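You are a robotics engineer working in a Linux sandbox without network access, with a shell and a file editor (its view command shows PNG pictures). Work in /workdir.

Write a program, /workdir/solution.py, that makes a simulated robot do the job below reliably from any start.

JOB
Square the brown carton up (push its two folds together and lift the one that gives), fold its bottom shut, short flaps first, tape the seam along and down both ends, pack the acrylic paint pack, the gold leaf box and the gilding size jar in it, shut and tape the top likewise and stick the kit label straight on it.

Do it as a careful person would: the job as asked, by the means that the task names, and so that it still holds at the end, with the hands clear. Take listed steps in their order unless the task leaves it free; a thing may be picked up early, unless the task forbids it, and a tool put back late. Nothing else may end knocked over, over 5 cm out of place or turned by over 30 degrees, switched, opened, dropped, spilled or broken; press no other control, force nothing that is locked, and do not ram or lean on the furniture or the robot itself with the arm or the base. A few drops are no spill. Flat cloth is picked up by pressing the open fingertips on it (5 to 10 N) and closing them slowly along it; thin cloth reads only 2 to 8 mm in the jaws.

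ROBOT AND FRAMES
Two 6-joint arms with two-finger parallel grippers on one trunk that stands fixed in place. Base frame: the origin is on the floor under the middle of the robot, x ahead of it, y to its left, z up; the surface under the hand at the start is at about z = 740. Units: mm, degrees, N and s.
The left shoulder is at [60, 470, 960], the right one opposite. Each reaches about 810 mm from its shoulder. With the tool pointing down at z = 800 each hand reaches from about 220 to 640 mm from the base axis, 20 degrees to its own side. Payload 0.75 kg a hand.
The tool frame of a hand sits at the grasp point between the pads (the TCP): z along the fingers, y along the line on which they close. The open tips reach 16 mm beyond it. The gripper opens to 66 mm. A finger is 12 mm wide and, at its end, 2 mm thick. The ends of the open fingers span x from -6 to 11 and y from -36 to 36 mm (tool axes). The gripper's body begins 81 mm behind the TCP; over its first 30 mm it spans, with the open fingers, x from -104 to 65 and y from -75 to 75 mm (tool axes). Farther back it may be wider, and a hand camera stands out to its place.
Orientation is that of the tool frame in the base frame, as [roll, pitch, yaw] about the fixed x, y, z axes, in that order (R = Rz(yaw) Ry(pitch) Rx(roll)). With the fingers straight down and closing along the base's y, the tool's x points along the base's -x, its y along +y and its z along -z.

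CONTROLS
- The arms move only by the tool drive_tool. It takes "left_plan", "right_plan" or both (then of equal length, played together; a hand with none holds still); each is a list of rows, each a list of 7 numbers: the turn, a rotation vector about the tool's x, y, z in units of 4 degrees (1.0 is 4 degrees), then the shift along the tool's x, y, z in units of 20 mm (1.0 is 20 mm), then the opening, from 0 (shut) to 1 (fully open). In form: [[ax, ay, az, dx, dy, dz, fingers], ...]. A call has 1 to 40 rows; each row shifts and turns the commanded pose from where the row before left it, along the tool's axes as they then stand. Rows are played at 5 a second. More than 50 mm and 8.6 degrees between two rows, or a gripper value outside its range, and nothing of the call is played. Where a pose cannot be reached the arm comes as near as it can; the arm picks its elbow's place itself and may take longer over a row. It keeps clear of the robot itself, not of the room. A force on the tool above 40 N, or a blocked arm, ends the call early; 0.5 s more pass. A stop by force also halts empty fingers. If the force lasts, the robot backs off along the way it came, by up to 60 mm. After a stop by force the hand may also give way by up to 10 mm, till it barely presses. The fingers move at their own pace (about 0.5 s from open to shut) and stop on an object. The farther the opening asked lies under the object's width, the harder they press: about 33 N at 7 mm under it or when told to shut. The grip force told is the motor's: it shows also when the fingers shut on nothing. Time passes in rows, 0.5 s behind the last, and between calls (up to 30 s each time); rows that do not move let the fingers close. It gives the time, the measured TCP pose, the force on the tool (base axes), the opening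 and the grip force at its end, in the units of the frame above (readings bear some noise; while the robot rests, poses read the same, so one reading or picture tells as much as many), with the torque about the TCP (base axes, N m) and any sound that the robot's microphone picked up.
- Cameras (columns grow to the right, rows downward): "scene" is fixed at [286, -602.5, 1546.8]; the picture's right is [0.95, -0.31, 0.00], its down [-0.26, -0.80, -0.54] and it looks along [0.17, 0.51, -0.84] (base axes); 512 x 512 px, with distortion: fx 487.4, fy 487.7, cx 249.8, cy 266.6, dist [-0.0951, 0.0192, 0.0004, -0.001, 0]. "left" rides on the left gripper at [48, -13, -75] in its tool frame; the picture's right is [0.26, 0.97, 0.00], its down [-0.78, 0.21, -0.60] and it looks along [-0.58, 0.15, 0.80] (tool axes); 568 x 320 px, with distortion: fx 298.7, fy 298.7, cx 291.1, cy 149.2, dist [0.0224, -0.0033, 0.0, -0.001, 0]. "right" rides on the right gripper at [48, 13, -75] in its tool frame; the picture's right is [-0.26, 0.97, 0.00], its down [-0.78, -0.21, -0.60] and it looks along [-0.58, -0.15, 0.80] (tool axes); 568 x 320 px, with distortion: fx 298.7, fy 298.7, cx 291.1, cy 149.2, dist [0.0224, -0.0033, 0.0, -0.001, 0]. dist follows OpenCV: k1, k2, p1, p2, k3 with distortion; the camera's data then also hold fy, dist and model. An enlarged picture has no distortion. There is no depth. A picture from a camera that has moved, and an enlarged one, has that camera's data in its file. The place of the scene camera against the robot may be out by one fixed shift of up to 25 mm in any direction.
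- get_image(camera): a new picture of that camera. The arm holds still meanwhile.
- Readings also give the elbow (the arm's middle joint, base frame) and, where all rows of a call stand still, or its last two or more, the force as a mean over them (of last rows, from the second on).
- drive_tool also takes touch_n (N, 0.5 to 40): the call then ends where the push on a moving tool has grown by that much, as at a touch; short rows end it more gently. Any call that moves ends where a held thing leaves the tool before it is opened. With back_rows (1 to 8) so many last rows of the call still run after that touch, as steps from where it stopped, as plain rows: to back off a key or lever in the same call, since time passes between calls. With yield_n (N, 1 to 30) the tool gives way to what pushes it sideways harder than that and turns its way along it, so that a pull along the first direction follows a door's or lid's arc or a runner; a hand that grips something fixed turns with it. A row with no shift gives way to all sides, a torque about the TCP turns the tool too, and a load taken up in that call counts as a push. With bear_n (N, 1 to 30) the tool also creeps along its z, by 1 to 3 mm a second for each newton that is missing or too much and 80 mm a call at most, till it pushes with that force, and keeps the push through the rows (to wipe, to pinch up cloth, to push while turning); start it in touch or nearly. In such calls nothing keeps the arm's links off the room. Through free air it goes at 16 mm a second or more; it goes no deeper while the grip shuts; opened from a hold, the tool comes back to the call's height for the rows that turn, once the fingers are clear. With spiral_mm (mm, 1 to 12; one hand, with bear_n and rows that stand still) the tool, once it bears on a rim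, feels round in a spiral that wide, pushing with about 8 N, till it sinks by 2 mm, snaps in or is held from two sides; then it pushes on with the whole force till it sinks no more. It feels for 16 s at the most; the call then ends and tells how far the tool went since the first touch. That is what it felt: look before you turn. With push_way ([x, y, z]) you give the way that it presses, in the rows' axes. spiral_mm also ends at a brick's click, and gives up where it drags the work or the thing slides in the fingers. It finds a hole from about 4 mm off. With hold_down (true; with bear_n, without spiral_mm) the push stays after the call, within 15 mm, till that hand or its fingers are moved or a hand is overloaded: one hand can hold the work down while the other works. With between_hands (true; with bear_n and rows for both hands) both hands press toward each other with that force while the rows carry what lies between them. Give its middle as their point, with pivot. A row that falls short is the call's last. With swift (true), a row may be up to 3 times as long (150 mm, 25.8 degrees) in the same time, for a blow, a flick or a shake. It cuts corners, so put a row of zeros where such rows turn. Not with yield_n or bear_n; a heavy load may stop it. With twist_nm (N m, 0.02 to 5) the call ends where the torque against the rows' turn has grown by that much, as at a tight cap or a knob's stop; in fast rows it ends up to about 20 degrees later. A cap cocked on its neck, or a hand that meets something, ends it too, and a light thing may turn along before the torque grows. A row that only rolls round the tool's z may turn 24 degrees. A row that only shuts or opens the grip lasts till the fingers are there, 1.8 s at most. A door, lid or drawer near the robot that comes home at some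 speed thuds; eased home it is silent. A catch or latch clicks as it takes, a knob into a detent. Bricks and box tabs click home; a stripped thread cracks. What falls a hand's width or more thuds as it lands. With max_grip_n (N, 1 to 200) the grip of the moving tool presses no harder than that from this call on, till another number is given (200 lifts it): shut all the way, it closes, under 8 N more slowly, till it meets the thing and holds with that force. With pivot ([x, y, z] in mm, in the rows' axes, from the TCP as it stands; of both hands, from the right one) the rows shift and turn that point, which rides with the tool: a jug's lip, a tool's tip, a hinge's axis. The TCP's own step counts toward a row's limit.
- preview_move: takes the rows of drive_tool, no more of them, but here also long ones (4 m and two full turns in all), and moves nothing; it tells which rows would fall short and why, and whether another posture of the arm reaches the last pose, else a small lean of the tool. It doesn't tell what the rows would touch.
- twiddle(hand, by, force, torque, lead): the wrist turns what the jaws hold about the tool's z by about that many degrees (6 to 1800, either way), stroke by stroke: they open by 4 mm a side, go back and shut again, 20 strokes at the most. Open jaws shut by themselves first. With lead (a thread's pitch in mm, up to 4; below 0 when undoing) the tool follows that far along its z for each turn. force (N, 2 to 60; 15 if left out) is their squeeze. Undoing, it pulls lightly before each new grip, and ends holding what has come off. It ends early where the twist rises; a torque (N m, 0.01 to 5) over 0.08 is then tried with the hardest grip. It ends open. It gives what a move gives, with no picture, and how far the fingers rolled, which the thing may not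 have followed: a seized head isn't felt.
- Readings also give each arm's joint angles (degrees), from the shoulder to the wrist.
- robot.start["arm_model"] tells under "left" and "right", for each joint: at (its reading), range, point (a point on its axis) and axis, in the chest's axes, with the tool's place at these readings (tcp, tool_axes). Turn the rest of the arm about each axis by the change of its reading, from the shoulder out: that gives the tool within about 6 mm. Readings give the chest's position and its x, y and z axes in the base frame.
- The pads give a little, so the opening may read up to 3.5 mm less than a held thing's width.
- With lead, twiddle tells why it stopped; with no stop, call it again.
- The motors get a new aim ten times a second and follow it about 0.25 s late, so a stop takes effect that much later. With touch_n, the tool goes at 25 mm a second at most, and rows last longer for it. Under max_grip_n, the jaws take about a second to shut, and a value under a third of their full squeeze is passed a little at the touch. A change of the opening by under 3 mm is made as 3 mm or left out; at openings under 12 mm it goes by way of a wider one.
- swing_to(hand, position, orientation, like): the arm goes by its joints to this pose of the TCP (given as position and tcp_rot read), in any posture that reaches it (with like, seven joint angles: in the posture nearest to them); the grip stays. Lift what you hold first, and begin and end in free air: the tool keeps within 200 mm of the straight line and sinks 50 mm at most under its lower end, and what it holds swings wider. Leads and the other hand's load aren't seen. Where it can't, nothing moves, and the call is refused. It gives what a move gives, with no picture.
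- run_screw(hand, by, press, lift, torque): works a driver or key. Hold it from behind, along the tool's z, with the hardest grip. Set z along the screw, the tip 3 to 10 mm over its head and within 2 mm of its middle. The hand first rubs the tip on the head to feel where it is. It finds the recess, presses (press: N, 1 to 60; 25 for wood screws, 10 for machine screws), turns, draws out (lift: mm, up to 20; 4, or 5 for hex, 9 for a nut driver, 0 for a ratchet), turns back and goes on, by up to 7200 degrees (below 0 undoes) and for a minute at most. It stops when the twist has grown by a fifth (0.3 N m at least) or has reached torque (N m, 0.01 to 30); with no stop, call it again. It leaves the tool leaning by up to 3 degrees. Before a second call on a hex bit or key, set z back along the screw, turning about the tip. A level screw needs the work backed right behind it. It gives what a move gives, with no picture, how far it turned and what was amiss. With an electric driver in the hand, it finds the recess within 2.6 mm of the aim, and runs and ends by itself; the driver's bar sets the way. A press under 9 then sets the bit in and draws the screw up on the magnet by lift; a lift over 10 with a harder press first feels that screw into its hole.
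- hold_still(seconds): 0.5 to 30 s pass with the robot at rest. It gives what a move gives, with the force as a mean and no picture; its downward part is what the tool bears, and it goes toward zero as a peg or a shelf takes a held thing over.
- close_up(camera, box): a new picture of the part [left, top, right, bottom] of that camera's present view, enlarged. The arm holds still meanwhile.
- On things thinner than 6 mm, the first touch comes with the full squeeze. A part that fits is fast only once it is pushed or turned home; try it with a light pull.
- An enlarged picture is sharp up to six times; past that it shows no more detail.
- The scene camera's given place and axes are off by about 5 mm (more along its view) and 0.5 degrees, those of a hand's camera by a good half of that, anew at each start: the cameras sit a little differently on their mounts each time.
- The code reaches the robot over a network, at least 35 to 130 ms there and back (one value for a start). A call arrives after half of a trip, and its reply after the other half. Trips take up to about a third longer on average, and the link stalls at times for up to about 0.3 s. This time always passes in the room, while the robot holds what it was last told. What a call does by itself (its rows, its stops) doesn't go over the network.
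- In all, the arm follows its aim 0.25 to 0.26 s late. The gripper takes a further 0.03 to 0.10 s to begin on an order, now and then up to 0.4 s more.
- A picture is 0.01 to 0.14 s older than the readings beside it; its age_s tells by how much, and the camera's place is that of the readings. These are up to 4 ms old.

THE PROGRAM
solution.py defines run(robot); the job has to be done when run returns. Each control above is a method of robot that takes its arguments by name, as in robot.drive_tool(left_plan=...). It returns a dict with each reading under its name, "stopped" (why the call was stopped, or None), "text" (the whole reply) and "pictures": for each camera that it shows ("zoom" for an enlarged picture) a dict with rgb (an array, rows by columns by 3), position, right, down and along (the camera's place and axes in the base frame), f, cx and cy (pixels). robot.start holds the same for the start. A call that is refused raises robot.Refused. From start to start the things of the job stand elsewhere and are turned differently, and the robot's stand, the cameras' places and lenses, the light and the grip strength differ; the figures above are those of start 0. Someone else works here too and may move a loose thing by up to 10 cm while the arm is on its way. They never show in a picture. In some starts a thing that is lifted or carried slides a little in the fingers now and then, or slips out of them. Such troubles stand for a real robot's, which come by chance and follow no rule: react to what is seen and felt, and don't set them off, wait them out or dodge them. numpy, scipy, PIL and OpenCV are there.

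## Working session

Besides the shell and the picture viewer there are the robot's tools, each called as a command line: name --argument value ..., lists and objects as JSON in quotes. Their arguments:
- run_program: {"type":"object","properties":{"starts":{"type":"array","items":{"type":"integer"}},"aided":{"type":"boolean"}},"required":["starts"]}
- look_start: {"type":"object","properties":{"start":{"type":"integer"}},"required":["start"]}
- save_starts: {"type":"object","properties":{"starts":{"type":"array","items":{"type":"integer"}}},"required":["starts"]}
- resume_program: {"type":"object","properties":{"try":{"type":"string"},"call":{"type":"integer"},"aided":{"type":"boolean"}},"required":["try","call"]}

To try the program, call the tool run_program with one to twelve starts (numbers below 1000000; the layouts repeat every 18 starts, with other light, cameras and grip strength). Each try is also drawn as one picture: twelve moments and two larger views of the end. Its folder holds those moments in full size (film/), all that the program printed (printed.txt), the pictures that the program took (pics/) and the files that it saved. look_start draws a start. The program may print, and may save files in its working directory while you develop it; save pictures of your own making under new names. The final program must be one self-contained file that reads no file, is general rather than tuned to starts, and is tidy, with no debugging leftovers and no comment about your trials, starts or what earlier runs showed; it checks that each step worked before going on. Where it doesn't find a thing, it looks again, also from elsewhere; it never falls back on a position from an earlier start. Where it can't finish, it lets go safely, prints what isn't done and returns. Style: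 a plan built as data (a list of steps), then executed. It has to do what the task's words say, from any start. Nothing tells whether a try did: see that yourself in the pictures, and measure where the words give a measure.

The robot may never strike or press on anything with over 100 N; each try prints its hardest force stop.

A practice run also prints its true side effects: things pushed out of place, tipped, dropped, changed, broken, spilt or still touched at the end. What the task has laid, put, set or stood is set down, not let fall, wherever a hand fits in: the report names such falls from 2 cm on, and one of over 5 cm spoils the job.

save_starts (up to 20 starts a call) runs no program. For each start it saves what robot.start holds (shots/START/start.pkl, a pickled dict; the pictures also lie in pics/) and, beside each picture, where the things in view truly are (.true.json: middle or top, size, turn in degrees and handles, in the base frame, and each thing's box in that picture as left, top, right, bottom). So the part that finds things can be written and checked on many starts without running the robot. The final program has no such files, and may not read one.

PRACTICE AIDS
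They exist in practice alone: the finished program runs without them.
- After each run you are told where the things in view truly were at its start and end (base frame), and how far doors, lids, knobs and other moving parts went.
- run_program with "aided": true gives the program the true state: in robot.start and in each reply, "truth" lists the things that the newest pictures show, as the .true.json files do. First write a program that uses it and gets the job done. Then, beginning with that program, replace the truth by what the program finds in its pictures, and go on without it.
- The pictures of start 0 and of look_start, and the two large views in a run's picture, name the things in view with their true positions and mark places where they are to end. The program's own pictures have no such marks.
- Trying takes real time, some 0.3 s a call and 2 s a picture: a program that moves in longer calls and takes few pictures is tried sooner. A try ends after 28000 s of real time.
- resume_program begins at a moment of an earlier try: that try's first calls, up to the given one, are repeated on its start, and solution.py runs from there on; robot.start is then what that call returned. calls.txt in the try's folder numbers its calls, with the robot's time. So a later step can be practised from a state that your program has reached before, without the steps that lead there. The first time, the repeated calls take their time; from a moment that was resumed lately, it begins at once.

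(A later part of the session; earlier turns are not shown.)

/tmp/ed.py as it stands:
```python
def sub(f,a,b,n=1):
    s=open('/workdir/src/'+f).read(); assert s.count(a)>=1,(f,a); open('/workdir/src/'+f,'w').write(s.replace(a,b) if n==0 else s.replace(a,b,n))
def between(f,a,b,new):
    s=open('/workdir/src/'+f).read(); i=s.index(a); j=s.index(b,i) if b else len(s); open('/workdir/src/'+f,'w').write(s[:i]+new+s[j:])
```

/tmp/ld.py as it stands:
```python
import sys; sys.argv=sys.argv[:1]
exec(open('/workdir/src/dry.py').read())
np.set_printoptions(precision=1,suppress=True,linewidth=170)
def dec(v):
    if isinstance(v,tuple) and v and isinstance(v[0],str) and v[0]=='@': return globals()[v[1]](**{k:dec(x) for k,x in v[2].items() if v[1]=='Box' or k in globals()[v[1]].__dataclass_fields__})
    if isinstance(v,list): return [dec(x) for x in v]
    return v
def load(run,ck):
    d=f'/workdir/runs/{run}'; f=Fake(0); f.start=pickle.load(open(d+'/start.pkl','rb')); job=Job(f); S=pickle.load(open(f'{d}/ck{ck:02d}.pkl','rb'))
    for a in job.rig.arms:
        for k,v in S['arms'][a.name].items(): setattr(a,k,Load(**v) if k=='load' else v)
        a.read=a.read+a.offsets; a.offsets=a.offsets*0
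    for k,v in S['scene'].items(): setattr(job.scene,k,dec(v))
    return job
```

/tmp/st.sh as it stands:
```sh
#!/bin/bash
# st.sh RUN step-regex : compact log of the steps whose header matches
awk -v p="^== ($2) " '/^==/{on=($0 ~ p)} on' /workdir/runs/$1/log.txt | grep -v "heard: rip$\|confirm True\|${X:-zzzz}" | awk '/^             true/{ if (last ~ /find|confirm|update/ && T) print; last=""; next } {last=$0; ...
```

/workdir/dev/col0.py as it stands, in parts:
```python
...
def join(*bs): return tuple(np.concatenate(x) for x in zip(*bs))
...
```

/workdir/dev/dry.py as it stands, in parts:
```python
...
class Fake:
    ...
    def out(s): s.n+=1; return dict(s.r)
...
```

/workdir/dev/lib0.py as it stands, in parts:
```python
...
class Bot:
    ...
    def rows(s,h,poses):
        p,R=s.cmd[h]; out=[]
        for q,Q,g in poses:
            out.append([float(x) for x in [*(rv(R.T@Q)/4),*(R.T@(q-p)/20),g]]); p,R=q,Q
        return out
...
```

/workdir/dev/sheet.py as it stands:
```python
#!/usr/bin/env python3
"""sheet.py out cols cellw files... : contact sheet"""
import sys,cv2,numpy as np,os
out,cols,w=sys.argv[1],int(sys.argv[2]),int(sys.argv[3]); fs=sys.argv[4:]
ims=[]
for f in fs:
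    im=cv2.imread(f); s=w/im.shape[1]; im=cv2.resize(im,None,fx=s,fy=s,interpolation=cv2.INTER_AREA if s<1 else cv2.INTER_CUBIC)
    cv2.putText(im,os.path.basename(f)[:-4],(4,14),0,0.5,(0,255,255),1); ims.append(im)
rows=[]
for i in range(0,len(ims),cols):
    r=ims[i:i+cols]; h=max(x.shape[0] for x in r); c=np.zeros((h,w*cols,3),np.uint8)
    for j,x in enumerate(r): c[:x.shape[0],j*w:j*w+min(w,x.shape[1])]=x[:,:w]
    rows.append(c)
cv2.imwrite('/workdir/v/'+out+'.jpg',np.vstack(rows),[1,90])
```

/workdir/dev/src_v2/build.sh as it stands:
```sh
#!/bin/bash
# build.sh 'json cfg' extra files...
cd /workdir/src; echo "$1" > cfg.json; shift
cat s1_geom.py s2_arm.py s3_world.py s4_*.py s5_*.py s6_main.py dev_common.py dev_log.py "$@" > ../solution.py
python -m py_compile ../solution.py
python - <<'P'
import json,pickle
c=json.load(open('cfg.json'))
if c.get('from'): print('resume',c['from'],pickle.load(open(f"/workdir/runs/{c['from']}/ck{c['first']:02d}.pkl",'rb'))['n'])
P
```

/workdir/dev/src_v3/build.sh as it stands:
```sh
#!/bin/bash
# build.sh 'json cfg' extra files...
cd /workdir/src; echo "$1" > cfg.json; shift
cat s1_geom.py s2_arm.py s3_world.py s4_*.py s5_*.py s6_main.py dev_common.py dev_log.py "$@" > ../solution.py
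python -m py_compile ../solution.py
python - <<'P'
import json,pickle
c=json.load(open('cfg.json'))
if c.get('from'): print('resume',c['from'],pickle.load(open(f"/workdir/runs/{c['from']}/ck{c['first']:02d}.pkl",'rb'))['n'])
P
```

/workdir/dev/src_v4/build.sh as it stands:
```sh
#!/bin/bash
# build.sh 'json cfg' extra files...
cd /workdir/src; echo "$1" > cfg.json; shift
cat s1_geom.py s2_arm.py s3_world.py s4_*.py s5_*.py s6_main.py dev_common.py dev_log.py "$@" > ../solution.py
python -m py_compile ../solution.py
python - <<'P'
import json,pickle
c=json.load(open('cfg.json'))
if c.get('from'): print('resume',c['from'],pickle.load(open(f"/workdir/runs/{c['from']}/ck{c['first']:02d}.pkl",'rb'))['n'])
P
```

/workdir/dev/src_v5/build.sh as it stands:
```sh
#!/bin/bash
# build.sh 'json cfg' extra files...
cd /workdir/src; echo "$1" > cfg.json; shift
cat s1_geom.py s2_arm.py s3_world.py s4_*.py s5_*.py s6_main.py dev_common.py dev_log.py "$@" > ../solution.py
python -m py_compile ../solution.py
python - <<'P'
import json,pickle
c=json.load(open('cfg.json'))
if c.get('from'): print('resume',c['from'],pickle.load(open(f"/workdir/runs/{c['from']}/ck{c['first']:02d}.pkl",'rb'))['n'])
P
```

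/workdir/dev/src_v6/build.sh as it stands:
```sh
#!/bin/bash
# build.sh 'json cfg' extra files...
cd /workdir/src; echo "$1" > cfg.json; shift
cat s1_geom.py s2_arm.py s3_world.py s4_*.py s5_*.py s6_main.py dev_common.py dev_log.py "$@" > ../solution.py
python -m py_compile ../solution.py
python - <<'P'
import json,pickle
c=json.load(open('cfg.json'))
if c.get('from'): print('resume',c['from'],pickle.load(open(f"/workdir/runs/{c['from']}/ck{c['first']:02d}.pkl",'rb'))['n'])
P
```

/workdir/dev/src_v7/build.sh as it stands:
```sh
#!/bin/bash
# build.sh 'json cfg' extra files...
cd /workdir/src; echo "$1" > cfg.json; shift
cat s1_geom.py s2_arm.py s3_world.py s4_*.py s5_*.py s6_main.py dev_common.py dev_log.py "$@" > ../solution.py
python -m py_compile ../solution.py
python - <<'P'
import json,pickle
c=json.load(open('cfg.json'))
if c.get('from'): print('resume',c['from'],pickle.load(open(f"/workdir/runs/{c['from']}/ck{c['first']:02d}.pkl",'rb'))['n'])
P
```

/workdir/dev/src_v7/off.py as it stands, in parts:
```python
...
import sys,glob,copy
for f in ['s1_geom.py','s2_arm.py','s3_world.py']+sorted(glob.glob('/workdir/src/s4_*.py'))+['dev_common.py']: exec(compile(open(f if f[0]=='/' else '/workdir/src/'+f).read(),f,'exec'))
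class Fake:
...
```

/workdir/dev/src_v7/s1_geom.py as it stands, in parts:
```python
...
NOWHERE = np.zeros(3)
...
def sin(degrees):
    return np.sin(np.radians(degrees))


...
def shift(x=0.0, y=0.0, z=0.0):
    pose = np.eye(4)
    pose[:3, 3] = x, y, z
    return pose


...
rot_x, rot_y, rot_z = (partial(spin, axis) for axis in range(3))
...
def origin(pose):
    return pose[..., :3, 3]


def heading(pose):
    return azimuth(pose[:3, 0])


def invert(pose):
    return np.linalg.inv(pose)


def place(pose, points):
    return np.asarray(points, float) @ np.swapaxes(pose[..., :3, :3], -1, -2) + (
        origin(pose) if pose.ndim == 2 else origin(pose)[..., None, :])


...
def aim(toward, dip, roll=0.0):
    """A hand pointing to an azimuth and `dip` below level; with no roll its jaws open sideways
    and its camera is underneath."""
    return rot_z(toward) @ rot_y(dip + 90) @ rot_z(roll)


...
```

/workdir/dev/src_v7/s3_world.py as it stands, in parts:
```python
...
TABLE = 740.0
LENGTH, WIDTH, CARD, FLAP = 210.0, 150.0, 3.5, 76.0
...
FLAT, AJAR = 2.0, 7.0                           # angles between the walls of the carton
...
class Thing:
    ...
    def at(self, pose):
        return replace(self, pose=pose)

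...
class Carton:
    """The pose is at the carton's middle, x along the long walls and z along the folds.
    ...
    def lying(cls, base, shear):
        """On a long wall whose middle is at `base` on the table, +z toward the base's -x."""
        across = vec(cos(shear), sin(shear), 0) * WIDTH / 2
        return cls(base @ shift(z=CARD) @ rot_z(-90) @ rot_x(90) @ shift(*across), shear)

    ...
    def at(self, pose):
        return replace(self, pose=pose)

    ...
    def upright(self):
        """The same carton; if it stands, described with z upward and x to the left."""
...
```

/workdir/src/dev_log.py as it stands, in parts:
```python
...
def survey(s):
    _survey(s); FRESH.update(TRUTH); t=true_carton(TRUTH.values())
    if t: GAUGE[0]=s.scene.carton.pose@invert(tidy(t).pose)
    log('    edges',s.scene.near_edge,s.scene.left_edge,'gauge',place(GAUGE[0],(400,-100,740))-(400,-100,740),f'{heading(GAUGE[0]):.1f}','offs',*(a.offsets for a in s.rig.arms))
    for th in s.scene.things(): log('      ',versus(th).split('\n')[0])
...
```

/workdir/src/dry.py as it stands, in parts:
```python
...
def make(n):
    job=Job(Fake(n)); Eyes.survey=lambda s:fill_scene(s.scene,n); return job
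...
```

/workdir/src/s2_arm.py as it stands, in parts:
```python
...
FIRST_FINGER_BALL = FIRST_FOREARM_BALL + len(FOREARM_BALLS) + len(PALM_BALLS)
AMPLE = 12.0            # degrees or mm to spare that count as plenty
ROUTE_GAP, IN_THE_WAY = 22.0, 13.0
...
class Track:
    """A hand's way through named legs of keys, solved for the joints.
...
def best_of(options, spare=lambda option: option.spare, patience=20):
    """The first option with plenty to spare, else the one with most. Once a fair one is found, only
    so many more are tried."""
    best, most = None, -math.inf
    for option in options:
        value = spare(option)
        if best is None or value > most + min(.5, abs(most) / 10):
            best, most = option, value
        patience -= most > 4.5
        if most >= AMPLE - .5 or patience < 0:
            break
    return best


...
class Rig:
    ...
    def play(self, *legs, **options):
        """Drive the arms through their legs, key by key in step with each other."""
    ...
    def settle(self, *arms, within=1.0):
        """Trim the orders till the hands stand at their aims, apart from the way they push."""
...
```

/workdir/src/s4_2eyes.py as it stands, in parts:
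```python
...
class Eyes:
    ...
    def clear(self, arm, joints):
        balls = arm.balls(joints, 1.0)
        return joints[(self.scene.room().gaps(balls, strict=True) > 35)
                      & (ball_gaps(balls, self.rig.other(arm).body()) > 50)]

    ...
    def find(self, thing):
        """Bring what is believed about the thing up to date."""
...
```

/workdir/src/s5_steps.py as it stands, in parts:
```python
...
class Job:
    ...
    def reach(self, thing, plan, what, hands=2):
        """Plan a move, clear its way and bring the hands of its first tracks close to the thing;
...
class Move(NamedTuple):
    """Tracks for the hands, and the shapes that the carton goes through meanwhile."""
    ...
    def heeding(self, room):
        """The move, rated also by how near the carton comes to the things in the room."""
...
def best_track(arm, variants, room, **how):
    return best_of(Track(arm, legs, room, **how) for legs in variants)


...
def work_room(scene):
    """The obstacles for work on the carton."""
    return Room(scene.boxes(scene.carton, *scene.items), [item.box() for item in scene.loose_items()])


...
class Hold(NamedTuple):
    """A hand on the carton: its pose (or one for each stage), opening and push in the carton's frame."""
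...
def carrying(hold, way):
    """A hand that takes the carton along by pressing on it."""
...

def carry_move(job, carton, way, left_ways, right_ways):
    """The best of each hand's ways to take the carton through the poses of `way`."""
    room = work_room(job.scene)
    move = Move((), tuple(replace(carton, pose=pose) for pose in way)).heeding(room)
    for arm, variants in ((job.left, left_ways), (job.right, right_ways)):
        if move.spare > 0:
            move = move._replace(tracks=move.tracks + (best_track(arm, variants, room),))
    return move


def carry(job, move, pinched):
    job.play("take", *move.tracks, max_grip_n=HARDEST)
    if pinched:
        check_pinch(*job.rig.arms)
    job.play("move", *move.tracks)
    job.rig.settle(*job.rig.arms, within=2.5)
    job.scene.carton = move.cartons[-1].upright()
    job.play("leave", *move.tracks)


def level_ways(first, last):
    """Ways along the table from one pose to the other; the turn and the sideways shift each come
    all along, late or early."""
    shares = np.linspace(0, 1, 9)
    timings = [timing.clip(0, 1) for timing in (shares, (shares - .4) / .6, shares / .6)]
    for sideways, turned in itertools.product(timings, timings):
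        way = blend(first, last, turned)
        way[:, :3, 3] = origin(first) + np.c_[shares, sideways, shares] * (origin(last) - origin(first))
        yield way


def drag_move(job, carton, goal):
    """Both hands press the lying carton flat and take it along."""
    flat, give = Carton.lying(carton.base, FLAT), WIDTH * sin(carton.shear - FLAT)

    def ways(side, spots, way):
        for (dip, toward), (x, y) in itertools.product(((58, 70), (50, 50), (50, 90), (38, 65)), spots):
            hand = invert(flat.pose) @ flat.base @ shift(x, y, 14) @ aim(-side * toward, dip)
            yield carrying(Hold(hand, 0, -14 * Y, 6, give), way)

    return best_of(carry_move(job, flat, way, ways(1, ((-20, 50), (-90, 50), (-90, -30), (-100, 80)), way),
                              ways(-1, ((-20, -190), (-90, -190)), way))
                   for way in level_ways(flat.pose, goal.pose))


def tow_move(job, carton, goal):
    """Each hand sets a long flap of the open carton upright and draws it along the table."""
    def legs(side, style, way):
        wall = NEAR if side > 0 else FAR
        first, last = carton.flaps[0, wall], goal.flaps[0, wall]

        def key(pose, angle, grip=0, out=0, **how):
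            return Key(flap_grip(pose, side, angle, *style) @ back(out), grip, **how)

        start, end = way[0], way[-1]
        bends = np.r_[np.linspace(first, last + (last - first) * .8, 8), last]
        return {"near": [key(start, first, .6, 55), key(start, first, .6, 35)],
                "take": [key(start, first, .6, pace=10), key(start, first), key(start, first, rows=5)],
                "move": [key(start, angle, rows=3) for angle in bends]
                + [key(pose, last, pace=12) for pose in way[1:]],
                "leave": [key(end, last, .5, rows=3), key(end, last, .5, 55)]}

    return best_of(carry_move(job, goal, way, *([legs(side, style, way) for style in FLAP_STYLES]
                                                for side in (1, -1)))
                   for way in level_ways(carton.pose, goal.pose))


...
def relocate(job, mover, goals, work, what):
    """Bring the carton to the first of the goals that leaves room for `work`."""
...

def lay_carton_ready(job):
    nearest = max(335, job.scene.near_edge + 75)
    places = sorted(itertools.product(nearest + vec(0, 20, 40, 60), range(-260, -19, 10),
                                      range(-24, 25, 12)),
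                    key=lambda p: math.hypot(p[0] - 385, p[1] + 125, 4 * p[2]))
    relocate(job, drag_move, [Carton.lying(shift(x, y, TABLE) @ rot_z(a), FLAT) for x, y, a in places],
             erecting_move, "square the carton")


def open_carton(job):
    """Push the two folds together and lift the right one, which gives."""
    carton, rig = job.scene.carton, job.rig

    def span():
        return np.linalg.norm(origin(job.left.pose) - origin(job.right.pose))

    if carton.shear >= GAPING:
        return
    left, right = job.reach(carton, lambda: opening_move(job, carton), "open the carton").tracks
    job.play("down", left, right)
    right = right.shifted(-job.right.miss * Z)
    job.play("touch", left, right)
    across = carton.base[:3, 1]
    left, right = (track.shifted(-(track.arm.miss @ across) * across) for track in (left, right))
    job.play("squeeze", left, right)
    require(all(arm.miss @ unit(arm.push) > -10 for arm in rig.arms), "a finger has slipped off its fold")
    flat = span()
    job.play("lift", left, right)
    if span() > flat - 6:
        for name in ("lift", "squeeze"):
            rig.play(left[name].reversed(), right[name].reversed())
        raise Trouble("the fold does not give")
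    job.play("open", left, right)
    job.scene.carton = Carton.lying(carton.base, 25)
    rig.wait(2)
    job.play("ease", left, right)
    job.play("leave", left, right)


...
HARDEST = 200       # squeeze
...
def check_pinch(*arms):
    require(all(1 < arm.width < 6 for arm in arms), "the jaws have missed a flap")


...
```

```bash
cd /workdir; T=1 W=230 /tmp/st.sh 105_start101 '1' | sed -n '7,40p' | sed 's/ q\[[^]]*\] dq\[[^]]*\]//g; s/ z \[.*//'; python dev/sheet.py a 5 340 runs/105_start101/snap_*_take.jpg runs/105_start101/snap_*_move.jpg; cat /tmp/dall.out
```

```text
 110 find None [57/65 d1.0 n2 p2] gold leaf box [470.2 306.2] -1 err [-1.8 1.4] -1.8
 true ly [528.7 -286.9 746.2] x [2.4 -100 -0.1]
 133 take l [426 -137 760] e[1.3 -2.3 5.9] r0.8 F[-2 2 11] w0.0 | r [513 -402 757] e[1.5 0.3 2.6] r0.4 F[-10 0 17] w0.0
 true ly [524.1 -284.1 747.2] x [4.7 -99.9 -2.3]
 135 move l [394 -136 749] e[-17.6 -6.3 -4.9] r1.9 F[4 -5 -3] w0.0 | r [486 -402 756] e[1.6 -1.1 2] r0.5 F[10 -2 3] w0.0
 true ly [515.2 -288.3 747.3] x [-8.1 -99.6 -3.5]
 137 move l [385 -129 749] e[-13.3 -4.5 -5.1] r1.3 F[5 -5 -3] w0.0 | r [462 -402 756] e[3.6 -1.5 1.9] r0.4 F[9 -1 3] w0.0
 true ly [507 -292.5 747.3] x [-21.1 -97.7 -3.5]
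 139 move l [374 -123 749] e[-10.6 -2.5 -4.9] r1.0 F[6 -7 -3] w0.0 | r [433 -399 756] e[2 -0.4 1.9] r0.5 F[8 -2 3] w0.0
 true ly [498 -298.9 747.3] x [-35.9 -93.3 -3.5]
 141 move l [363 -105 749] e[-8.9 -2 -5.2] r1.1 F[3 -9 -2] w0.0 | r [406 -383 756] e[0.8 0.4 2] r0.7 F[7 -3 3] w0.0
 true ly [483.9 -292 747.3] x [-46.6 -88.4 -3.5]
 143 move l [352 -82 749] e[-4.9 1.1 -5.3] r0.9 F[3 -9 -2] w0.0 | r [379 -363 756] e[-0.5 0.9 1.7] r0.4 F[7 -3 2] w0.0
 true ly [471.8 -285.6 747.2] x [-57.4 -81.8 -3.4]
 145 move l [337 -63 749] e[1.1 3.2 -4.9] r1.1 F[7 -8 -1] w0.0 | r [358 -345 756] e[-0.4 1.1 1.8] r0.5 F[7 -2 0] w0.0
 true ly [462.9 -282.2 747.2] x [-67 -74.2 -3.4]
 147 move l [318 -45 749] e[3.1 3 -4.9] r1.3 F[8 -7 -1] w0.0 | r [336 -328 755] e[-0.9 0.9 1.4] r0.3 F[8 -2 0] w0.0
 true ly [455 -285 747.2] x [-78 -62.5 -3.4]
 149 move l [295 -26 749] e[1.4 4.5 -4.9] r1.6 F[6 -6 -2] w0.0 | r [317 -312 756] e[0.7 -0.1 1.8] r0.4 F[7 -2 4] w0.0
 true ly [445.7 -289.4 747.2] x [-86.6 -49.9 -3.4]
 151 move l [294 -26 749] e[0.4 4.9 -4.9] r1.5 F[2 -5 -1] w0.0 | r [315 -311 756] e[-0.5 0.7 1.5] r0.6 F[2 2 0] w0.0
 true ly [445 -289.5 747.2] x [-86.7 -49.7 -3.4]
 157 find None [256/295 d0.6 n6 p3] ly [448.5 -291.5 746.1] x [-86.9 -49.4 0]
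 true ly [448.4 -291 746.3] x [-87.2 -48.9 -0.1]
!! Setback at 'lay the flat carton ready': it has not worked
 true ly [444 -290 746.3] x [-86.9 -49.6 -0.1]
enough
0 ok 41s sim 841s arms -15 (tape the top/finishr) [(375, -130, -90)] ['lay the fla/square: 5 lim 5', 'ASIDE@lay the f', 'ASIDE@lay the f', 'ARMS tape the bot/finishr -15', 'stand it to/turn t: 5 l:table@move', 'ASIDE@stand it ', 'draw it ove/shut a: 5 lim 5', 'ARMS tape the top/finishr -15']
1 ok 66s sim 808s arms -15 (tape the top/finishr) [(415, -150, -90)] ['ARMS tape the bot/finishr -15', 'lay it on i/turn t: 5 lim 5', 'ASIDE@lay it on', 'ASIDE@lay it on', 'draw it ove/shut a: 5 lim 5', 'ARMS tape the top/finishr -15']
2 ok 270s sim 841s arms -15 (tape the top/finishr) [(335, -110, -90)] ['lay the fla/square: 2 lim 2', 'ASIDE@lay the f', 'ARMS tape the bot/finishr -15', 'lay it on i/turn t: 5 l:table@move lim 5', 'ASIDE@lay it on', 'ASIDE@lay it on', 'draw it ove/shut a: 5 lim 5', 'ARMS tape the top/finishr -15']
3 ok 94s sim 840s arms -15 (tape the bottom/finishr) [(375, -130, -90)] ['lay the fla/square: 5 lim 5', 'ASIDE@lay the f', 'ASIDE@lay the f', 'square the /square: 5 lim 5', 'ARMS tape the bot/finishr -15', 'draw it ove/shut a: 5 lim 5', 'ARMS tape the top/finishr -15']
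4 ok 48s sim 826s arms -15 (tape the top/finishr) [(375, -130, -90)] ['lay the fla/square: 5 l:table@move lim 5', 'ASIDE@lay the f', 'ASIDE@lay the f', 'ARMS tape the bot/finishr -15', 'draw it ove/shut a: 5 lim 5', 'ARMS tape the top/finishr -15']
5 ok 76s sim 809s arms -15 (tape the bottom/finishr) [(365, -130, -90)] ['ARMS tape the bot/finishr -15', 'ASIDE@stand it ', 'draw it ove/shut a: 5 lim 5', 'ARMS tape the top/finishr -15']
6 ok 26s sim 775s arms -15 (tape the top/finishr) [(390, -130, -90)] ['ARMS tape the bot/finishr -15', 'draw it ove/shut a: 5 lim 5', 'ARMS tape the top/finishr -15']
7 ok 93s sim 806s arms -15 (tape the bottom/finishr) [(382, -40, -90)] ['lay the fla/square: 5 lim 5', 'ASIDE@lay the f', 'ARMS tape the bot/finishr -15', 'draw it ove/shut a: 5 lim 5', 'ARMS tape the top/finishr -15', 'LOADFLIP stick the label on']
8 ok 36s sim 833s arms -15 (tape the top/finishr) [(375, -120, -90)] ['lay the fla/square: 5 lim 5', 'ASIDE@lay the f', 'ARMS tape the bot/finishr -15', 'ASIDE@stand it ', 'draw it ove/shut a: 5 lim 5', 'ARMS tape the top/finishr -15']
9 ok 44s sim 826s arms -15 (tape the top/finishr) [(390, -130, -90)] ['lay the fla/square: 5 l:table@take lim 5', 'ASIDE@lay the f', 'ASIDE@lay the f', 'lay the fla/square: 5 l:q2=62@take', 'ARMS tape the bot/finishr -15', 'draw it ove/shut a: 5 lim 5', 'ARMS tape the top/finishr -15', 'stick the l/stick : 3 l:q5=-10@peel l:q2=64@lay', 'LOADFLIP stick the label on']
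10 ok 49s sim 797s arms -15 (tape the bottom/finishr) [(408, -120, -90)] ['lay the fla/square: 5 lim 5', 'ASIDE@lay the f', 'ARMS tape the bot/finishr -15', 'draw it ove/shut a: 5 lim 5', 'ARMS tape the top/finishr -15']
11 ok 459s sim 823s arms -15 (tape the top/finishr) [(375, -90, -102)] ['lay the fla/square: 1 l:q5=-6@move lim 1', 'ASIDE@lay the f', 'ASIDE@lay the f', 'square the /square: 2 lim 2', 'ARMS tape the bot/finishr -15', 'draw it ove/shut a: 5 lim 5', 'ARMS tape the top/finishr -15', 'stick the l/stick : 5 l:q5=-10@peel']
12 ok 106s sim 855s arms -15 (tape the top/finishr) [(390, -180, -90)] ['lay the fla/square: 5 lim 5', 'ASIDE@lay the f', 'ARMS tape the bot/finishr -15', 'stand it to/turn t: 5 lim 5', 'ASIDE@stand it ', 'ASIDE@stand it ', 'stand it to/set th: 1 l:box[581  40 777]ball37@in', 'draw it ove/shut a: 5 lim 5', 'ARMS tape the top/finishr -15']
13 ok 84s sim 820s arms -15 (tape the top/finishr) [(375, -150, -90)] ['lay the fla/square: 5 lim 5', 'ASIDE@lay the f', 'square the /square: 5 lim 5', 'ARMS tape the bot/finishr -15', 'ASIDE@stand it ', 'draw it ove/shut a: 5 lim 5', 'ARMS tape the top/finishr -15']
14 ok 101s sim 821s arms -15 (tape the top/finishr) [(382, -130, -90)] ['lay the fla/square: 5 l:table@move lim 5', 'ASIDE@lay the f', 'ASIDE@lay the f', 'lay the fla/set th: 4 l:q2=63@in', 'ARMS tape the bot/finishr -15', 'draw it ove/shut a: 5 lim 5', 'ARMS tape the top/finishr -15']
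15 ok 114s sim 856s arms -15 (tape the top/finishr) [(392, -180, -90)] ['lay the fla/square: 5 lim 5', 'ASIDE@lay the f', 'ASIDE@lay the f', 'ARMS tape the bot/finishr -15', 'ASIDE@stand it ', 'draw it ove/shut a: 5 lim 5', 'ARMS tape the top/finishr -15']
16 ok 48s sim 773s arms -15 (tape the top/finishr) [(392, -130, -90)] ['ARMS tape the bot/finishr -15', 'draw it ove/shut a: 5 lim 5', 'ARMS tape the top/finishr -15', 'LOADFLIP stick the label on']
17 ok 296s sim 833s arms -15 (tape the top/finishr) [(375, -130, -90)] ['lay the fla/square: 1 l:box[-32   0 768]ball14@take lim 5', 'ASIDE@lay the f', 'lay the fla/square: 1 l:box[-32   0 768]ball14@take', 'ARMS tape the bot/finishr -15', 'ASIDE@stand it ', 'draw it ove/shut a: 5 lim 5', 'ARMS tape the top/finishr -15']
```

View /workdir/v/a.jpg

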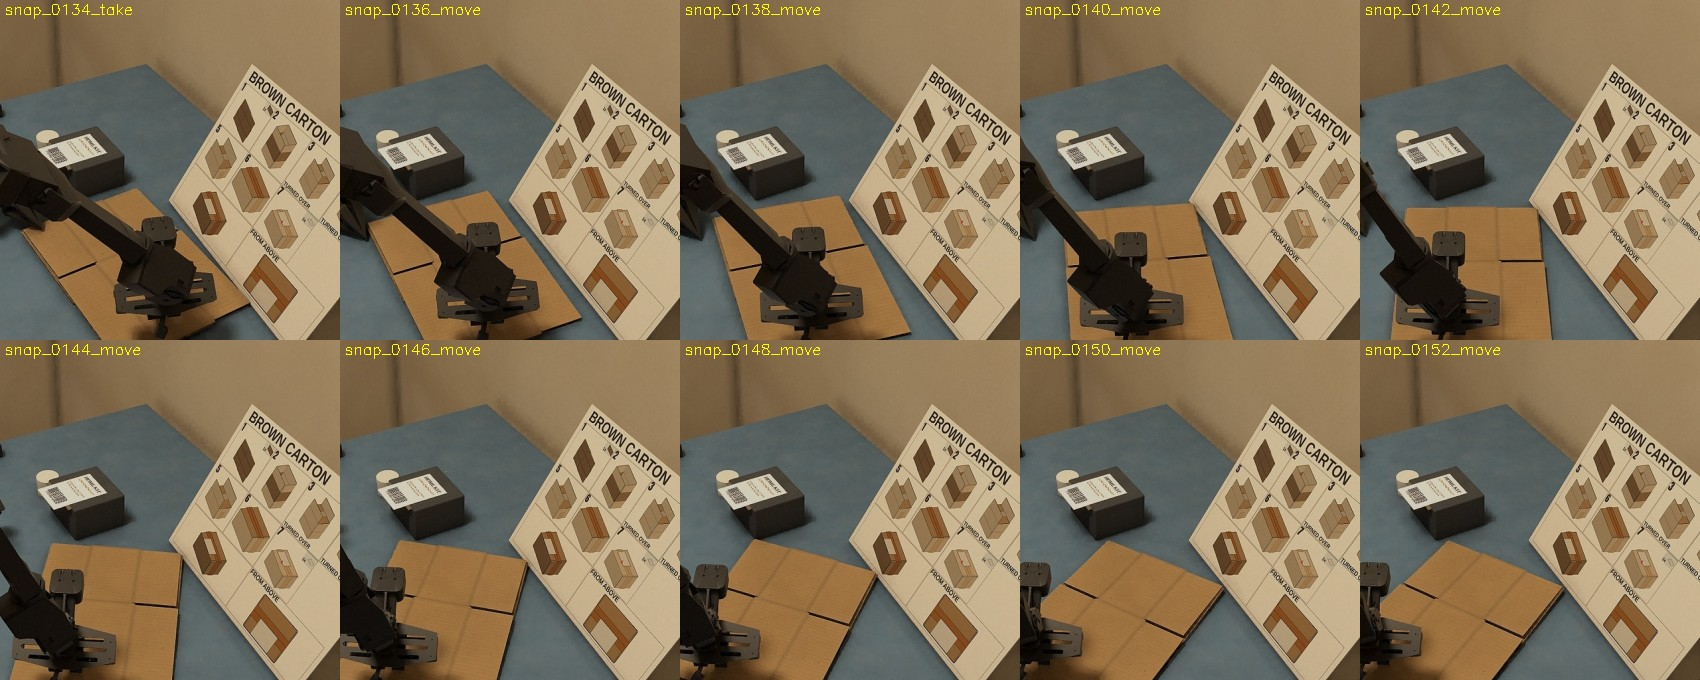

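```bash
cd /workdir/src; export OMP_NUM_THREADS=1 OPENBLAS_NUM_THREADS=1; cat > /tmp/a.py <<'E'
exec(open('/tmp/ld.py').read())
for n in range(18):
    job=make(n); job.eyes.survey(); c=job.scene.carton; flat=Carton.lying(c.base,FLAT); room=work_room(job.scene); out=[]
    for (dip,toward) in ((58, 70), (50, 50), (50, 90), (38, 65)):
        r=[]
        for x,y in ((-20, 50), (-90, 50), (-90, -30), (-100, 80)):
            hand = invert(flat.pose) @ flat.base @ shift(x, y, 14) @ aim(-toward, dip)
            t=Track(job.left,carrying(Hold(hand, 0, -14 * Y, 6, 0), np.array([flat.pose]*2)),room); r.append(f'{max(t.spare,-9):3.0f}')
        out.append(''.join(r))
    print(f'{n:2d}',origin(c.pose)[:2].round(),round(heading(c.base)),'|'.join(out),'feeder',origin(job.scene.feeder.pose)[:2].round(),job.scene.near_edge)
E
python /tmp/a.py; grep -h -A1 " take  .*w0.0.*w0.0" ../runs/102_*/log.txt ../runs/098_*/log.txt | grep -v "^--" | sed 's/  */ /g' | cut -c1-140 | paste - - | sed 's/w0.0//g; s/r[0-9]\.[0-9] //g' | cut -c1-235
```

```text
 0 [ 431. -224.] 18  11  4 -9 -8|  9  0 -9 -9| 12  9 -5 -0| 10 -6 -3 -9 feeder [564. 109.] 225
 1 [ 530. -217.] -5  -9  5 -9 11| -2 10 -9  8| -9  0 -9  5| -0 10 -3  8 feeder [671.  64.] 320
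 2 [ 385. -162.] 17  12 -9 -9 -9| 12 -9 -9 -9|  4 -9 -2 -9|  5 -9 -9 -9 feeder [495. 126.] 225
 3 [ 403. -184.] 28  12 -9 -7 -9| 10 -9 -9 -9|  2 -9  1 -9| -4 -9 -9 -9 feeder [559. 110.] 225
 4 [ 469. -238.] -4  -5 10 -9 10|  4  5 -6  5| -9  7 -9  5|  6  4  1  5 feeder [581.  90.] 280
 5 [ 410. -118.] -13  12 12 12 10|  5  0 -2  2| 12 12 12  5| 12  5 12  5 feeder [627. 153.] 270
 6 [ 460. -150.] 0  12 12 12 10|  4  2 12  1| 12 12 11 12|  9  7 -1 11 feeder [581. 140.] 275
 7 [513. -90.] -7   1 12 12 12|  5  2  4  4| -1 12 12 12| -9  5 12  5 feeder [609. 192.] 287
 8 [ 460. -150.] 0  12 12 12 10|  4  2 12  1| 12  5 11  5|  9  5 -1  5 feeder [581. 140.] 260
 9 [ 475. -282.] -4  -9 -3 -9  7| -9  4 -9  5| -9 -4 -9  5| -4  3 -9  3 feeder [609.  38.] 295
10 [ 452. -138.] -38  -9  9  8 -1|  2 11 12 -5| -9 -5 -6 -9| -9  0  9 -9 feeder [591. 180.] 293
11 [ 525. -285.] 2  -9 -9 -9 -1| -9 -8 -9  4| -9 -9 -9 -1| -9  1 -9 -0 feeder [570. -12.] 230
12 [ 460. -250.] 0  -3  9 -9 12|  4 11 -9 11| -5  8 -9 12|  4 -4 -2 -1 feeder [581.  40.] 295
13 [ 410. -200.] 0  12 10  7  5|  5  5  9  1| 12  5  8  5|  2  2 -2  3 feeder [531.  90.] 215
14 [ 383. -326.] -5  -9 -3 -9  7| -9  0 -9 -4| -9 -1 -9  7| -1 -2 -9 -9 feeder [605. -45.] 287
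15 [ 460. -250.] 0  -3  9 -9 12|  4 11 -9 11| -5  8 -9  5|  4 -4 -2 -1 feeder [581.  40.] 277
16 [ 446. -128.] 18  11 11 12  1| 12 11 11 -1|  9  3 10  3|  8  1 12 -9 feeder [598. 143.] 297
17 [ 373. -173.] 24   1 -9 -9 -9|  0 -9 -9 -9| -2 -9 -9 -9| -9 -9 -9 -9 feeder [561. 139.] 260
 130 take l [ 425 -137 758] e[-0.5 -3. 4.1] F[-3 2 12]  | r [ 515 -402 758] e[3.4 0.8 3.8] F[-9 0 16] 	 131 move l [298 -26 749] e[ 3.9 5.4 -5. ] F[ 5 -6 -4]  | r [ 321 -315 756] e[ 5.5 -3.2 1.6] F[8 0 2] 
 154 take l [ 372 -124 757] e[-0.4 -2.2 3. ] F[-5 9 11]  | r [ 444 -360 756] e[0.2 1.3 1.5] F[-5 -1 16] 	 155 move l [273 -82 754] e[-6.6 -1.9 0. ] F[ 3 -8 1]  | r [ 353 -320 757] e[ 2.6 -0. 3.5] F[6 3 4] 
 129 take l [ 298 -165 760] e[ 1.4 -2.7 5.8] F[-5 11 12]  | r [ 355 -436 755] e[-2. 0.7 0.8] F[-6 1 20] 	 130 move l [296 -53 761] e[ 5.8 -2.9 6.8] F[ 4 -10 2]  | r [ 374 -325 755] e[ 3.6 -5.1 0.6] F[-6 -7 21] 
 78 take l [385 -15 754] e[ 0.3 1.4 -0.1] F[-4 3 7]  | r [ 460 -243 756] e[3.2 2.2 2.3] F[-3 -2 10] 	 79 move l [357 -80 753] e[-3.4 0.4 -1.4] F[-6 9 8]  | r [ 366 -323 757] e[ 5.6 -2.7 3.3] F[4 2 2] 
 126 take l [ 373 -114 755] e[-0.2 -1.4 0.9] F[-4 6 10]  | r [ 449 -340 757] e[1.8 0.9 2.7] F[ 0 -2 12] 	 127 move l [356 -81 755] e[ 1.1 -1.1 1.1] F[ 2 -4 4]  | r [ 360 -324 757] e[ 5.5 -4.2 3.1] F[8 2 1] 
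 82 take l [441 -52 757] e[ 0.1 -2.1 2.7] F[-2 2 8]  | r [ 497 -327 755] e[ 0.5 -1. 1.2] F[-6 -3 13] 	 83 move l [305 -82 752] e[-10. -1.5 -2.4] F[ 3 -10 0]  | r [ 398 -347 757] e[2.6 2.6 3.4] F[5 4 6] 
 109 take l [333 -48 756] e[-1.2 -0.8 2. ] F[-2 4 9]  | r [ 402 -277 756] e[0.6 0.6 2.3] F[-6 -2 14] 	 110 move l [304 -63 752] e[-11.1 -3.4 -2.4] F[-4 5 6]  | r [ 326 -303 758] e[10.8 -3.4 4.1] F[ 4 -2 6] 
 129 take l [329 -80 754] e[0.1 0.2 0.3] F[-3 4 11]  | r [ 448 -292 758] e[ 3.6 -0.8 3.7] F[-1 -2 16] 	 130 move l [367 -74 753] e[12.2 6.1 -0.6] F[-2 5 7]  | r [ 364 -322 758] e[ 9.2 -1.5 4.4] F[7 4 3] 
 132 take l [ 395 -104 760] e[ 0.9 -1.6 5.6] F[ 1 -1 9]  | r [ 452 -346 755] e[2.3 0.5 0.9] F[-8 -3 14] 	 133 move l [280 -77 755] e[-5.3 2.8 1. ] F[ 3 -10 0]  | r [ 360 -319 758] e[4.9 1.5 4. ] F[5 3 8] 
 85 take l [417 9 757] e[ 0.3 -1.9 3. ] F[-3 3 13]  | r [ 364 -223 755] e[0.3 0.3 1.5] F[-10 -7 18] 	 86 move l [336 -80 752] e[-8.9 -0.4 -1.6] F[-9 12 14]  | r [ 354 -321 757] e[ 8.5 -1.1 3.4] F[-2 -2 10] 
 118 take l [443 46 754] e[ 1. -0.2 0.4] F[-7 8 12]  | r [ 483 -200 758] e[0.8 0.3 3.5] F[-6 -3 16] 	 119 move l [275 -20 755] e[-4.7 -0.4 0.6] F[ 2 -7 2]  | r [ 353 -258 758] e[3. 2.3 4. ] F[4 5 4] 
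 128 take l [438 -29 755] e[-1.4 -1.3 1.3] F[-2 4 8]  | r [ 442 -268 755] e[ 3.6 -0.2 1.3] F[-4 -2 12] 	 129 move l [358 -81 755] e[-6.6 -0.6 1.2] F[-6 8 10]  | r [ 370 -324 756] e[ 4.5 -3.8 1.9] F[ 6 2 -2] 
 106 take l [461 13 758] e[ 3.2 -0.5 4.3] F[-7 8 11]  | r [ 365 -217 756] e[0.6 1. 2. ] F[ -6 -10 17] 	 107 move l [299 -77 753] e[-0.6 2.6 -0.5] F[-4 10 11]  | r [ 376 -317 758] e[5.8 3.3 4.1] F[1 2 9] 
 139 take l [ 427 -135 758] e[ 2. -1.3 3.8] F[-3 3 11]  | r [ 514 -401 758] e[2.4 0.5 4.3] F[-8 0 14] 	 140 move l [295 -28 748] e[ 0.7 3. -5.6] F[ 4 -6 -4]  | r [ 321 -313 756] e[ 5.2 -1.7 2. ] F[5 1 1] 
 107 take l [382 -72 756] e[-2.7 -0.8 2.1] F[-6 9 10]  | r [ 387 -312 755] e[ 1.5 -1.2 1.3] F[-3 -1 9] 	 108 move l [354 -98 753] e[-1.3 1.5 -0.7] F[-4 9 8]  | r [ 358 -340 757] e[3.2 0.3 3.2] F[6 1 0] 
 78 take l [382 -17 754] e[-1.9 -0.5 -0.2] F[-5 6 6]  | r [ 461 -244 757] e[4.8 0.6 2.5] F[-4 0 7] 	 79 move l [355 -82 752] e[-4.7 -1.6 -1.8] F[-6 8 6]  | r [ 368 -323 757] e[ 7.7 -2.9 3.4] F[ 6 2 -1] 
 111 take l [301 -69 758] e[-0.6 -2.9 3.7] F[-3 6 9]  | r [ 400 -283 757] e[-0.9 1.2 3. ] F[-9 -2 13] 	 112 move l [364 -76 755] e[8.8 3.5 1.2] F[-3 6 7]  | r [ 357 -319 758] e[2.3 0.9 4.3] F[6 3 1] 
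 97 take l [441 -22 755] e[ 0.5 -1.1 1. ] F[-2 3 7]  | r [ 441 -259 757] e[-0.6 1.5 2.8] F[-6 -3 9] 	 98 move l [368 -70 754] e[-2.2 -0. -0.3] F[-1 4 5]  | r [ 372 -308 758] e[1.5 2.2 3.8] F[6 3 1] 
 107 take l [439 47 754] e[ 0.5 -0.7 -0.4] F[-5 5 8]  | r [ 480 -198 756] e[0.6 1.2 2.1] F[-6 -1 8] 	 108 move l [297 -9 753] e[-2.8 0.8 -1. ] F[ 3 -5 -1]  | r [ 371 -250 757] e[1.1 0.3 3.1] F[5 6 0] 
 134 take l [ 385 -127 758] e[ 0.3 -1.4 3.8] F[-3 4 6]  | r [ 439 -402 754] e[-1. -0.1 0.3] F[-4 1 7] 	 135 move l [296 -57 753] e[-4. 3.1 -1.4] F[ 3 -6 -3]  | r [ 382 -330 757] e[1.7 0.2 3.5] F[ 4 1 -1] 
```

```bash
cd /workdir/src; export OMP_NUM_THREADS=1 OPENBLAS_NUM_THREADS=1; python - <<'E'
exec(open('/tmp/ed.py').read())
f='s5_steps.py'
between(f,"def carry_move(job, carton, way","def level_ways",'''def carry_move(job, carton, way, left_ways, right_ways):
    """The best of each hand's ways, if it has any, to take the carton through the poses of `way`."""
    room = work_room(job.scene)
    move = Move((), tuple(replace(carton, pose=pose) for pose in way)).heeding(room)
    for arm, variants in ((job.left, left_ways), (job.right, right_ways)):
        if variants and move.spare > 0:
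            move = move._replace(tracks=move.tracks + (best_track(arm, variants, room),))
    return move


def carry(job, move, pinched=False):
    arms = [track.arm for track in move.tracks]
    job.play("take", *move.tracks, max_grip_n=HARDEST)
    if pinched:
        check_pinch(*arms)
    job.play("move", *move.tracks)
    job.rig.settle(*arms, within=2.5)
    job.scene.carton = move.cartons[-1].upright()
    job.play("leave", *move.tracks)


''')
between(f,"def drag_move(job, carton, goal):","def tow_move",'''DRAG_PRESS = 14.0
GYRATION = 105.0    # radius at which the table's friction acts on the flat carton


def pressed_flat(carton):
    """The lying carton as it is under a finger, and by how much it yields till then."""
    return Carton.lying(carton.base, FLAT), WIDTH * sin(carton.shear - FLAT)


def drag_move(job, carton, goal):
    """Both hands press the lying carton flat and take it along."""
    flat, give = pressed_flat(carton)

    def ways(side, pull, spots, way):
        for (dip, toward), (x, y) in itertools.product(((58, 70), (50, 50), (50, 90), (38, 65)), spots):
            hand = invert(flat.pose) @ flat.base @ shift(x, y, 14) @ aim(-side * toward, dip)
            yield carrying(Hold(hand, 0, -DRAG_PRESS * Y, pull, give), way)

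    return best_of(carry_move(job, flat, way, ways(1, 3.5, ((-20, 50), (-90, 50), (-90, -30), (-100, 80)), way),
                              ways(-1, 6, ((-20, -190), (-90, -190)), way))
                   for way in level_ways(flat.pose, goal.pose))


def trailing(pose, spots):
    """The poses of a flat carton that swings behind a finger which goes through the spots."""
    way = [pose]
    for here, there in zip(spots, spots[1:]):
        lever = here - origin(way[-1])
        turn = np.cross(lever, there - here)[2] / (GYRATION ** 2 + lever @ lever)
        way.append(shift(*there) @ rot_z(np.degrees(turn)) @ shift(*-here) @ way[-1])
    return way


def fetch_move(job, carton, misplacement):
    """The right hand alone presses the lying carton flat and takes it as near to its place as it can."""
    flat, give = pressed_flat(carton)
    middle = flat.base @ shift(0, -WIDTH / 2, 14)

    def option(spots):
        holds = (Hold(aim(toward, 58), 0, -DRAG_PRESS * Z, 6, give) for toward in (70, 40, 100, 10))
        way = np.array([shift(*spot) for spot in spots])
        return carry_move(job, flat, trailing(flat.pose, spots), None, (carrying(hold, way) for hold in holds))

    paths = [place(middle, (x, y, 0)) + np.linspace(NOWHERE, (ahead, aside, 0), 7)
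             for x, y, ahead, aside in itertools.product((-70, 0, 70), range(-120, 121, 30),
                                                         range(-160, 81, 30), range(-60, 181, 30))]
    paths.sort(key=lambda spots: misplacement(flat.at(trailing(flat.pose, spots)[-1]).base))
    return best_of(map(option, paths), lambda move: min(move.limit - 2, 3 * move.spare))


''')
between(f,"def lay_carton_ready(job):","def open_carton",'''def lay_carton_ready(job):
    """Both hands slide the flat carton into place. If they cannot both get at it, one fetches it first."""
    carton, nearest = job.scene.carton, max(335, job.scene.near_edge + 75)

    def misplacement(base):
        x, y, _ = origin(base)
        return math.hypot(x - 385, y + 125, 4 * heading(base)) + 5 * max(0, nearest - x)

    if job.retries > 1 or drag_move(job, carton, carton).spare < FAIR:
        carry(job, job.reach(carton, lambda: fetch_move(job, carton, misplacement), "fetch the carton"))
        job.eyes.find(job.scene.carton)
    bases = [shift(nearest + x, y, TABLE) @ rot_z(turn) for x, y, turn in
             itertools.product((0, 20, 40, 60), range(-260, -19, 10), range(-24, 25, 12))]
    relocate(job, drag_move, [Carton.lying(base, FLAT) for base in sorted(bases, key=misplacement)],
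             erecting_move, "square the carton")


''')
f='s2_arm.py'
sub(f,"AMPLE = 12.0            # degrees or mm to spare that count as plenty","FAIR, AMPLE = 4.5, 12.0     # degrees or mm to spare that count as fair, and as plenty")
sub(f,"        patience -= most > 4.5","        patience -= most > FAIR")
E
cat > /tmp/a.py <<'E'
exec(open('/tmp/ld.py').read())
for n in map(int,ARGS):
    job=make(n); job.eyes.survey(); c=job.scene.carton; t=time.time(); s=drag_move(job,c,c).spare
    if s>=FAIR: print(n,'both',round(s,1),f'{time.time()-t:.0f}s'); continue
    LOG.clear(); _c=carry
    def carry(job,move,pinched=False):
        b=move.cartons[-1].base; print(n,'carry',len(move.tracks),f'spare {move.spare:.1f} lim {move.limit:.1f}',origin(move.cartons[0].base)[:2],'->',origin(b)[:2],round(heading(b)),[origin(t.arm.hand(t.rows[t.spans['take'][-1].stop-1,:6])).round() for t in move.tracks],f'{time.time()-t:.0f}s'); _c(job,move,pinched)
    lay_carton_ready(job); carry=_c; print(LOG)
E
sed -i 's/^import sys; sys.argv=sys.argv\[:1\]/import sys; ARGS=sys.argv[1:]; sys.argv=sys.argv[:1]/' /tmp/ld.py
(timeout 550 python -u /tmp/a.py 0 1 2 3 4 5 6 7 8 9 10 11 > /tmp/o1 2>&1 & timeout 550 python -u /tmp/a.py 12 13 14 15 16 17 > /tmp/o2 2>&1; wait); cat /tmp/o1 /tmp/o2
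```

```text
0 both 12.0 0s
1 both 11.4 1s
2 both 12.0 0s
3 both 5.0 0s
4 both 10.2 1s
5 both 12.0 0s
6 both 12.0 0s
7 both 12.0 0s
8 both 12.0 0s
9 both 7.2 1s
10 both 12.0 0s
11 carry 1 spare 10.3 lim 10.3 [ 522. -210.] -> [ 408.4 -224.8] 16 [array([ 454., -257.,  754.])] 9s
11 carry 2 spare 1.2 lim 5.9 [ 408.4 -224.8] -> [ 375. -120.] 0 [array([ 375., -182.,  754.]), array([ 442., -413.,  754.])] 284s
['/square: 1 l:q2=66@take lim 2', 'ASIDE@', 'ASIDE@', '/square: 1 l:q2=66@take']
12 both 12.0 0s
13 both 7.4 0s
14 both 7.2 1s
15 both 12.0 0s
16 both 12.0 0s
17 carry 1 spare 11.0 lim 11.0 [ 343. -105.] -> [ 398.4 -140. ] 0 [array([389., -35., 754.])] 3s
17 carry 2 spare 12.0 lim 12.0 [ 398.4 -140. ] -> [ 395. -150.] 0 [array([379., -90., 754.]), array([ 377., -330.,  754.])] 11s
[]
```

```bash
cd /workdir/src; export OMP_NUM_THREADS=1 OPENBLAS_NUM_THREADS=1; python - <<'E'
exec(open('/tmp/ed.py').read())
f='s5_steps.py'
between(f,"def lay_carton_ready(job):","    bases = [shift(nearest",'''def lay_carton_ready(job):
    """Both hands slide the flat carton into place. Till both can get at it, one of them fetches it."""
    scene, nearest = job.scene, max(335, job.scene.near_edge + 75)

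    def misplacement(base):
        x, y, _ = origin(base)
        return math.hypot(x - 385, y + 125, 4 * heading(base)) + 5 * max(0, nearest - x)

    for count in range(3):
        if count >= job.retries - 1 and drag_move(job, scene.carton, scene.carton).spare > FAIR:
            break
        carry(job, job.reach(scene.carton, lambda: fetch_move(job, scene.carton, misplacement), "fetch the carton"))
        job.eyes.find(scene.carton)
''')
E
timeout 570 python -u /tmp/a.py 11
```

```text
11 carry 1 spare 10.3 lim 10.3 [ 522. -210.] -> [ 408.4 -224.8] 16 [array([ 454., -257.,  754.])] 11s
11 carry 1 spare 9.3 lim 9.3 [ 408.4 -224.8] -> [ 403.9 -230.2] 6 [array([ 395., -432.,  754.])] 20s
11 carry 2 spare 2.7 lim 5.8 [ 403.9 -230.2] -> [ 375. -100.] 0 [array([ 309., -190.,  754.]), array([ 404., -421.,  754.])] 302s
['/square: 3 l:q2=64@take lim 3', 'ASIDE@', 'ASIDE@', '/square: 3 l:q2=64@take']
```

```bash
cd /workdir/src; export OMP_NUM_THREADS=1 OPENBLAS_NUM_THREADS=1; python - <<'E'
exec(open('/tmp/ed.py').read())
sub('s5_steps.py',"    return best_of(map(option, paths), lambda move: min(move.limit - 2, 3 * move.spare))","    return best_of(map(option, paths))")
E
(timeout 570 python -u /tmp/a.py 11 > /tmp/o1 2>&1 & timeout 570 python -u /tmp/a.py 17 > /tmp/o2 2>&1; wait); cat /tmp/o1 /tmp/o2
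```

```text
11 carry 1 spare 11.0 lim 11.0 [ 522. -210.] -> [ 403.8 -172.5] -4 [array([ 596., -312.,  754.])] 5s
11 carry 2 spare 6.9 lim 6.9 [ 403.8 -172.5] -> [ 355. -130.] 0 [array([ 388., -121.,  754.]), array([ 369., -360.,  754.])] 45s
['/fetch : 5 lim 5', 'ASIDE@', '/square: 5 lim 5', 'ASIDE@']
17 carry 1 spare 11.0 lim 11.0 [ 343. -105.] -> [ 398.4 -140. ] 0 [array([389., -35., 754.])] 3s
17 carry 2 spare 12.0 lim 12.0 [ 398.4 -140. ] -> [ 395. -150.] 0 [array([379., -90., 754.]), array([ 377., -330.,  754.])] 13s
[]
```

```bash
cd /workdir/src; ./build.sh '{"rec":1,"from":"102_start101","first":1,"upto":5,"setbacks":3}'
```

```text
resume 102_start101 65
```

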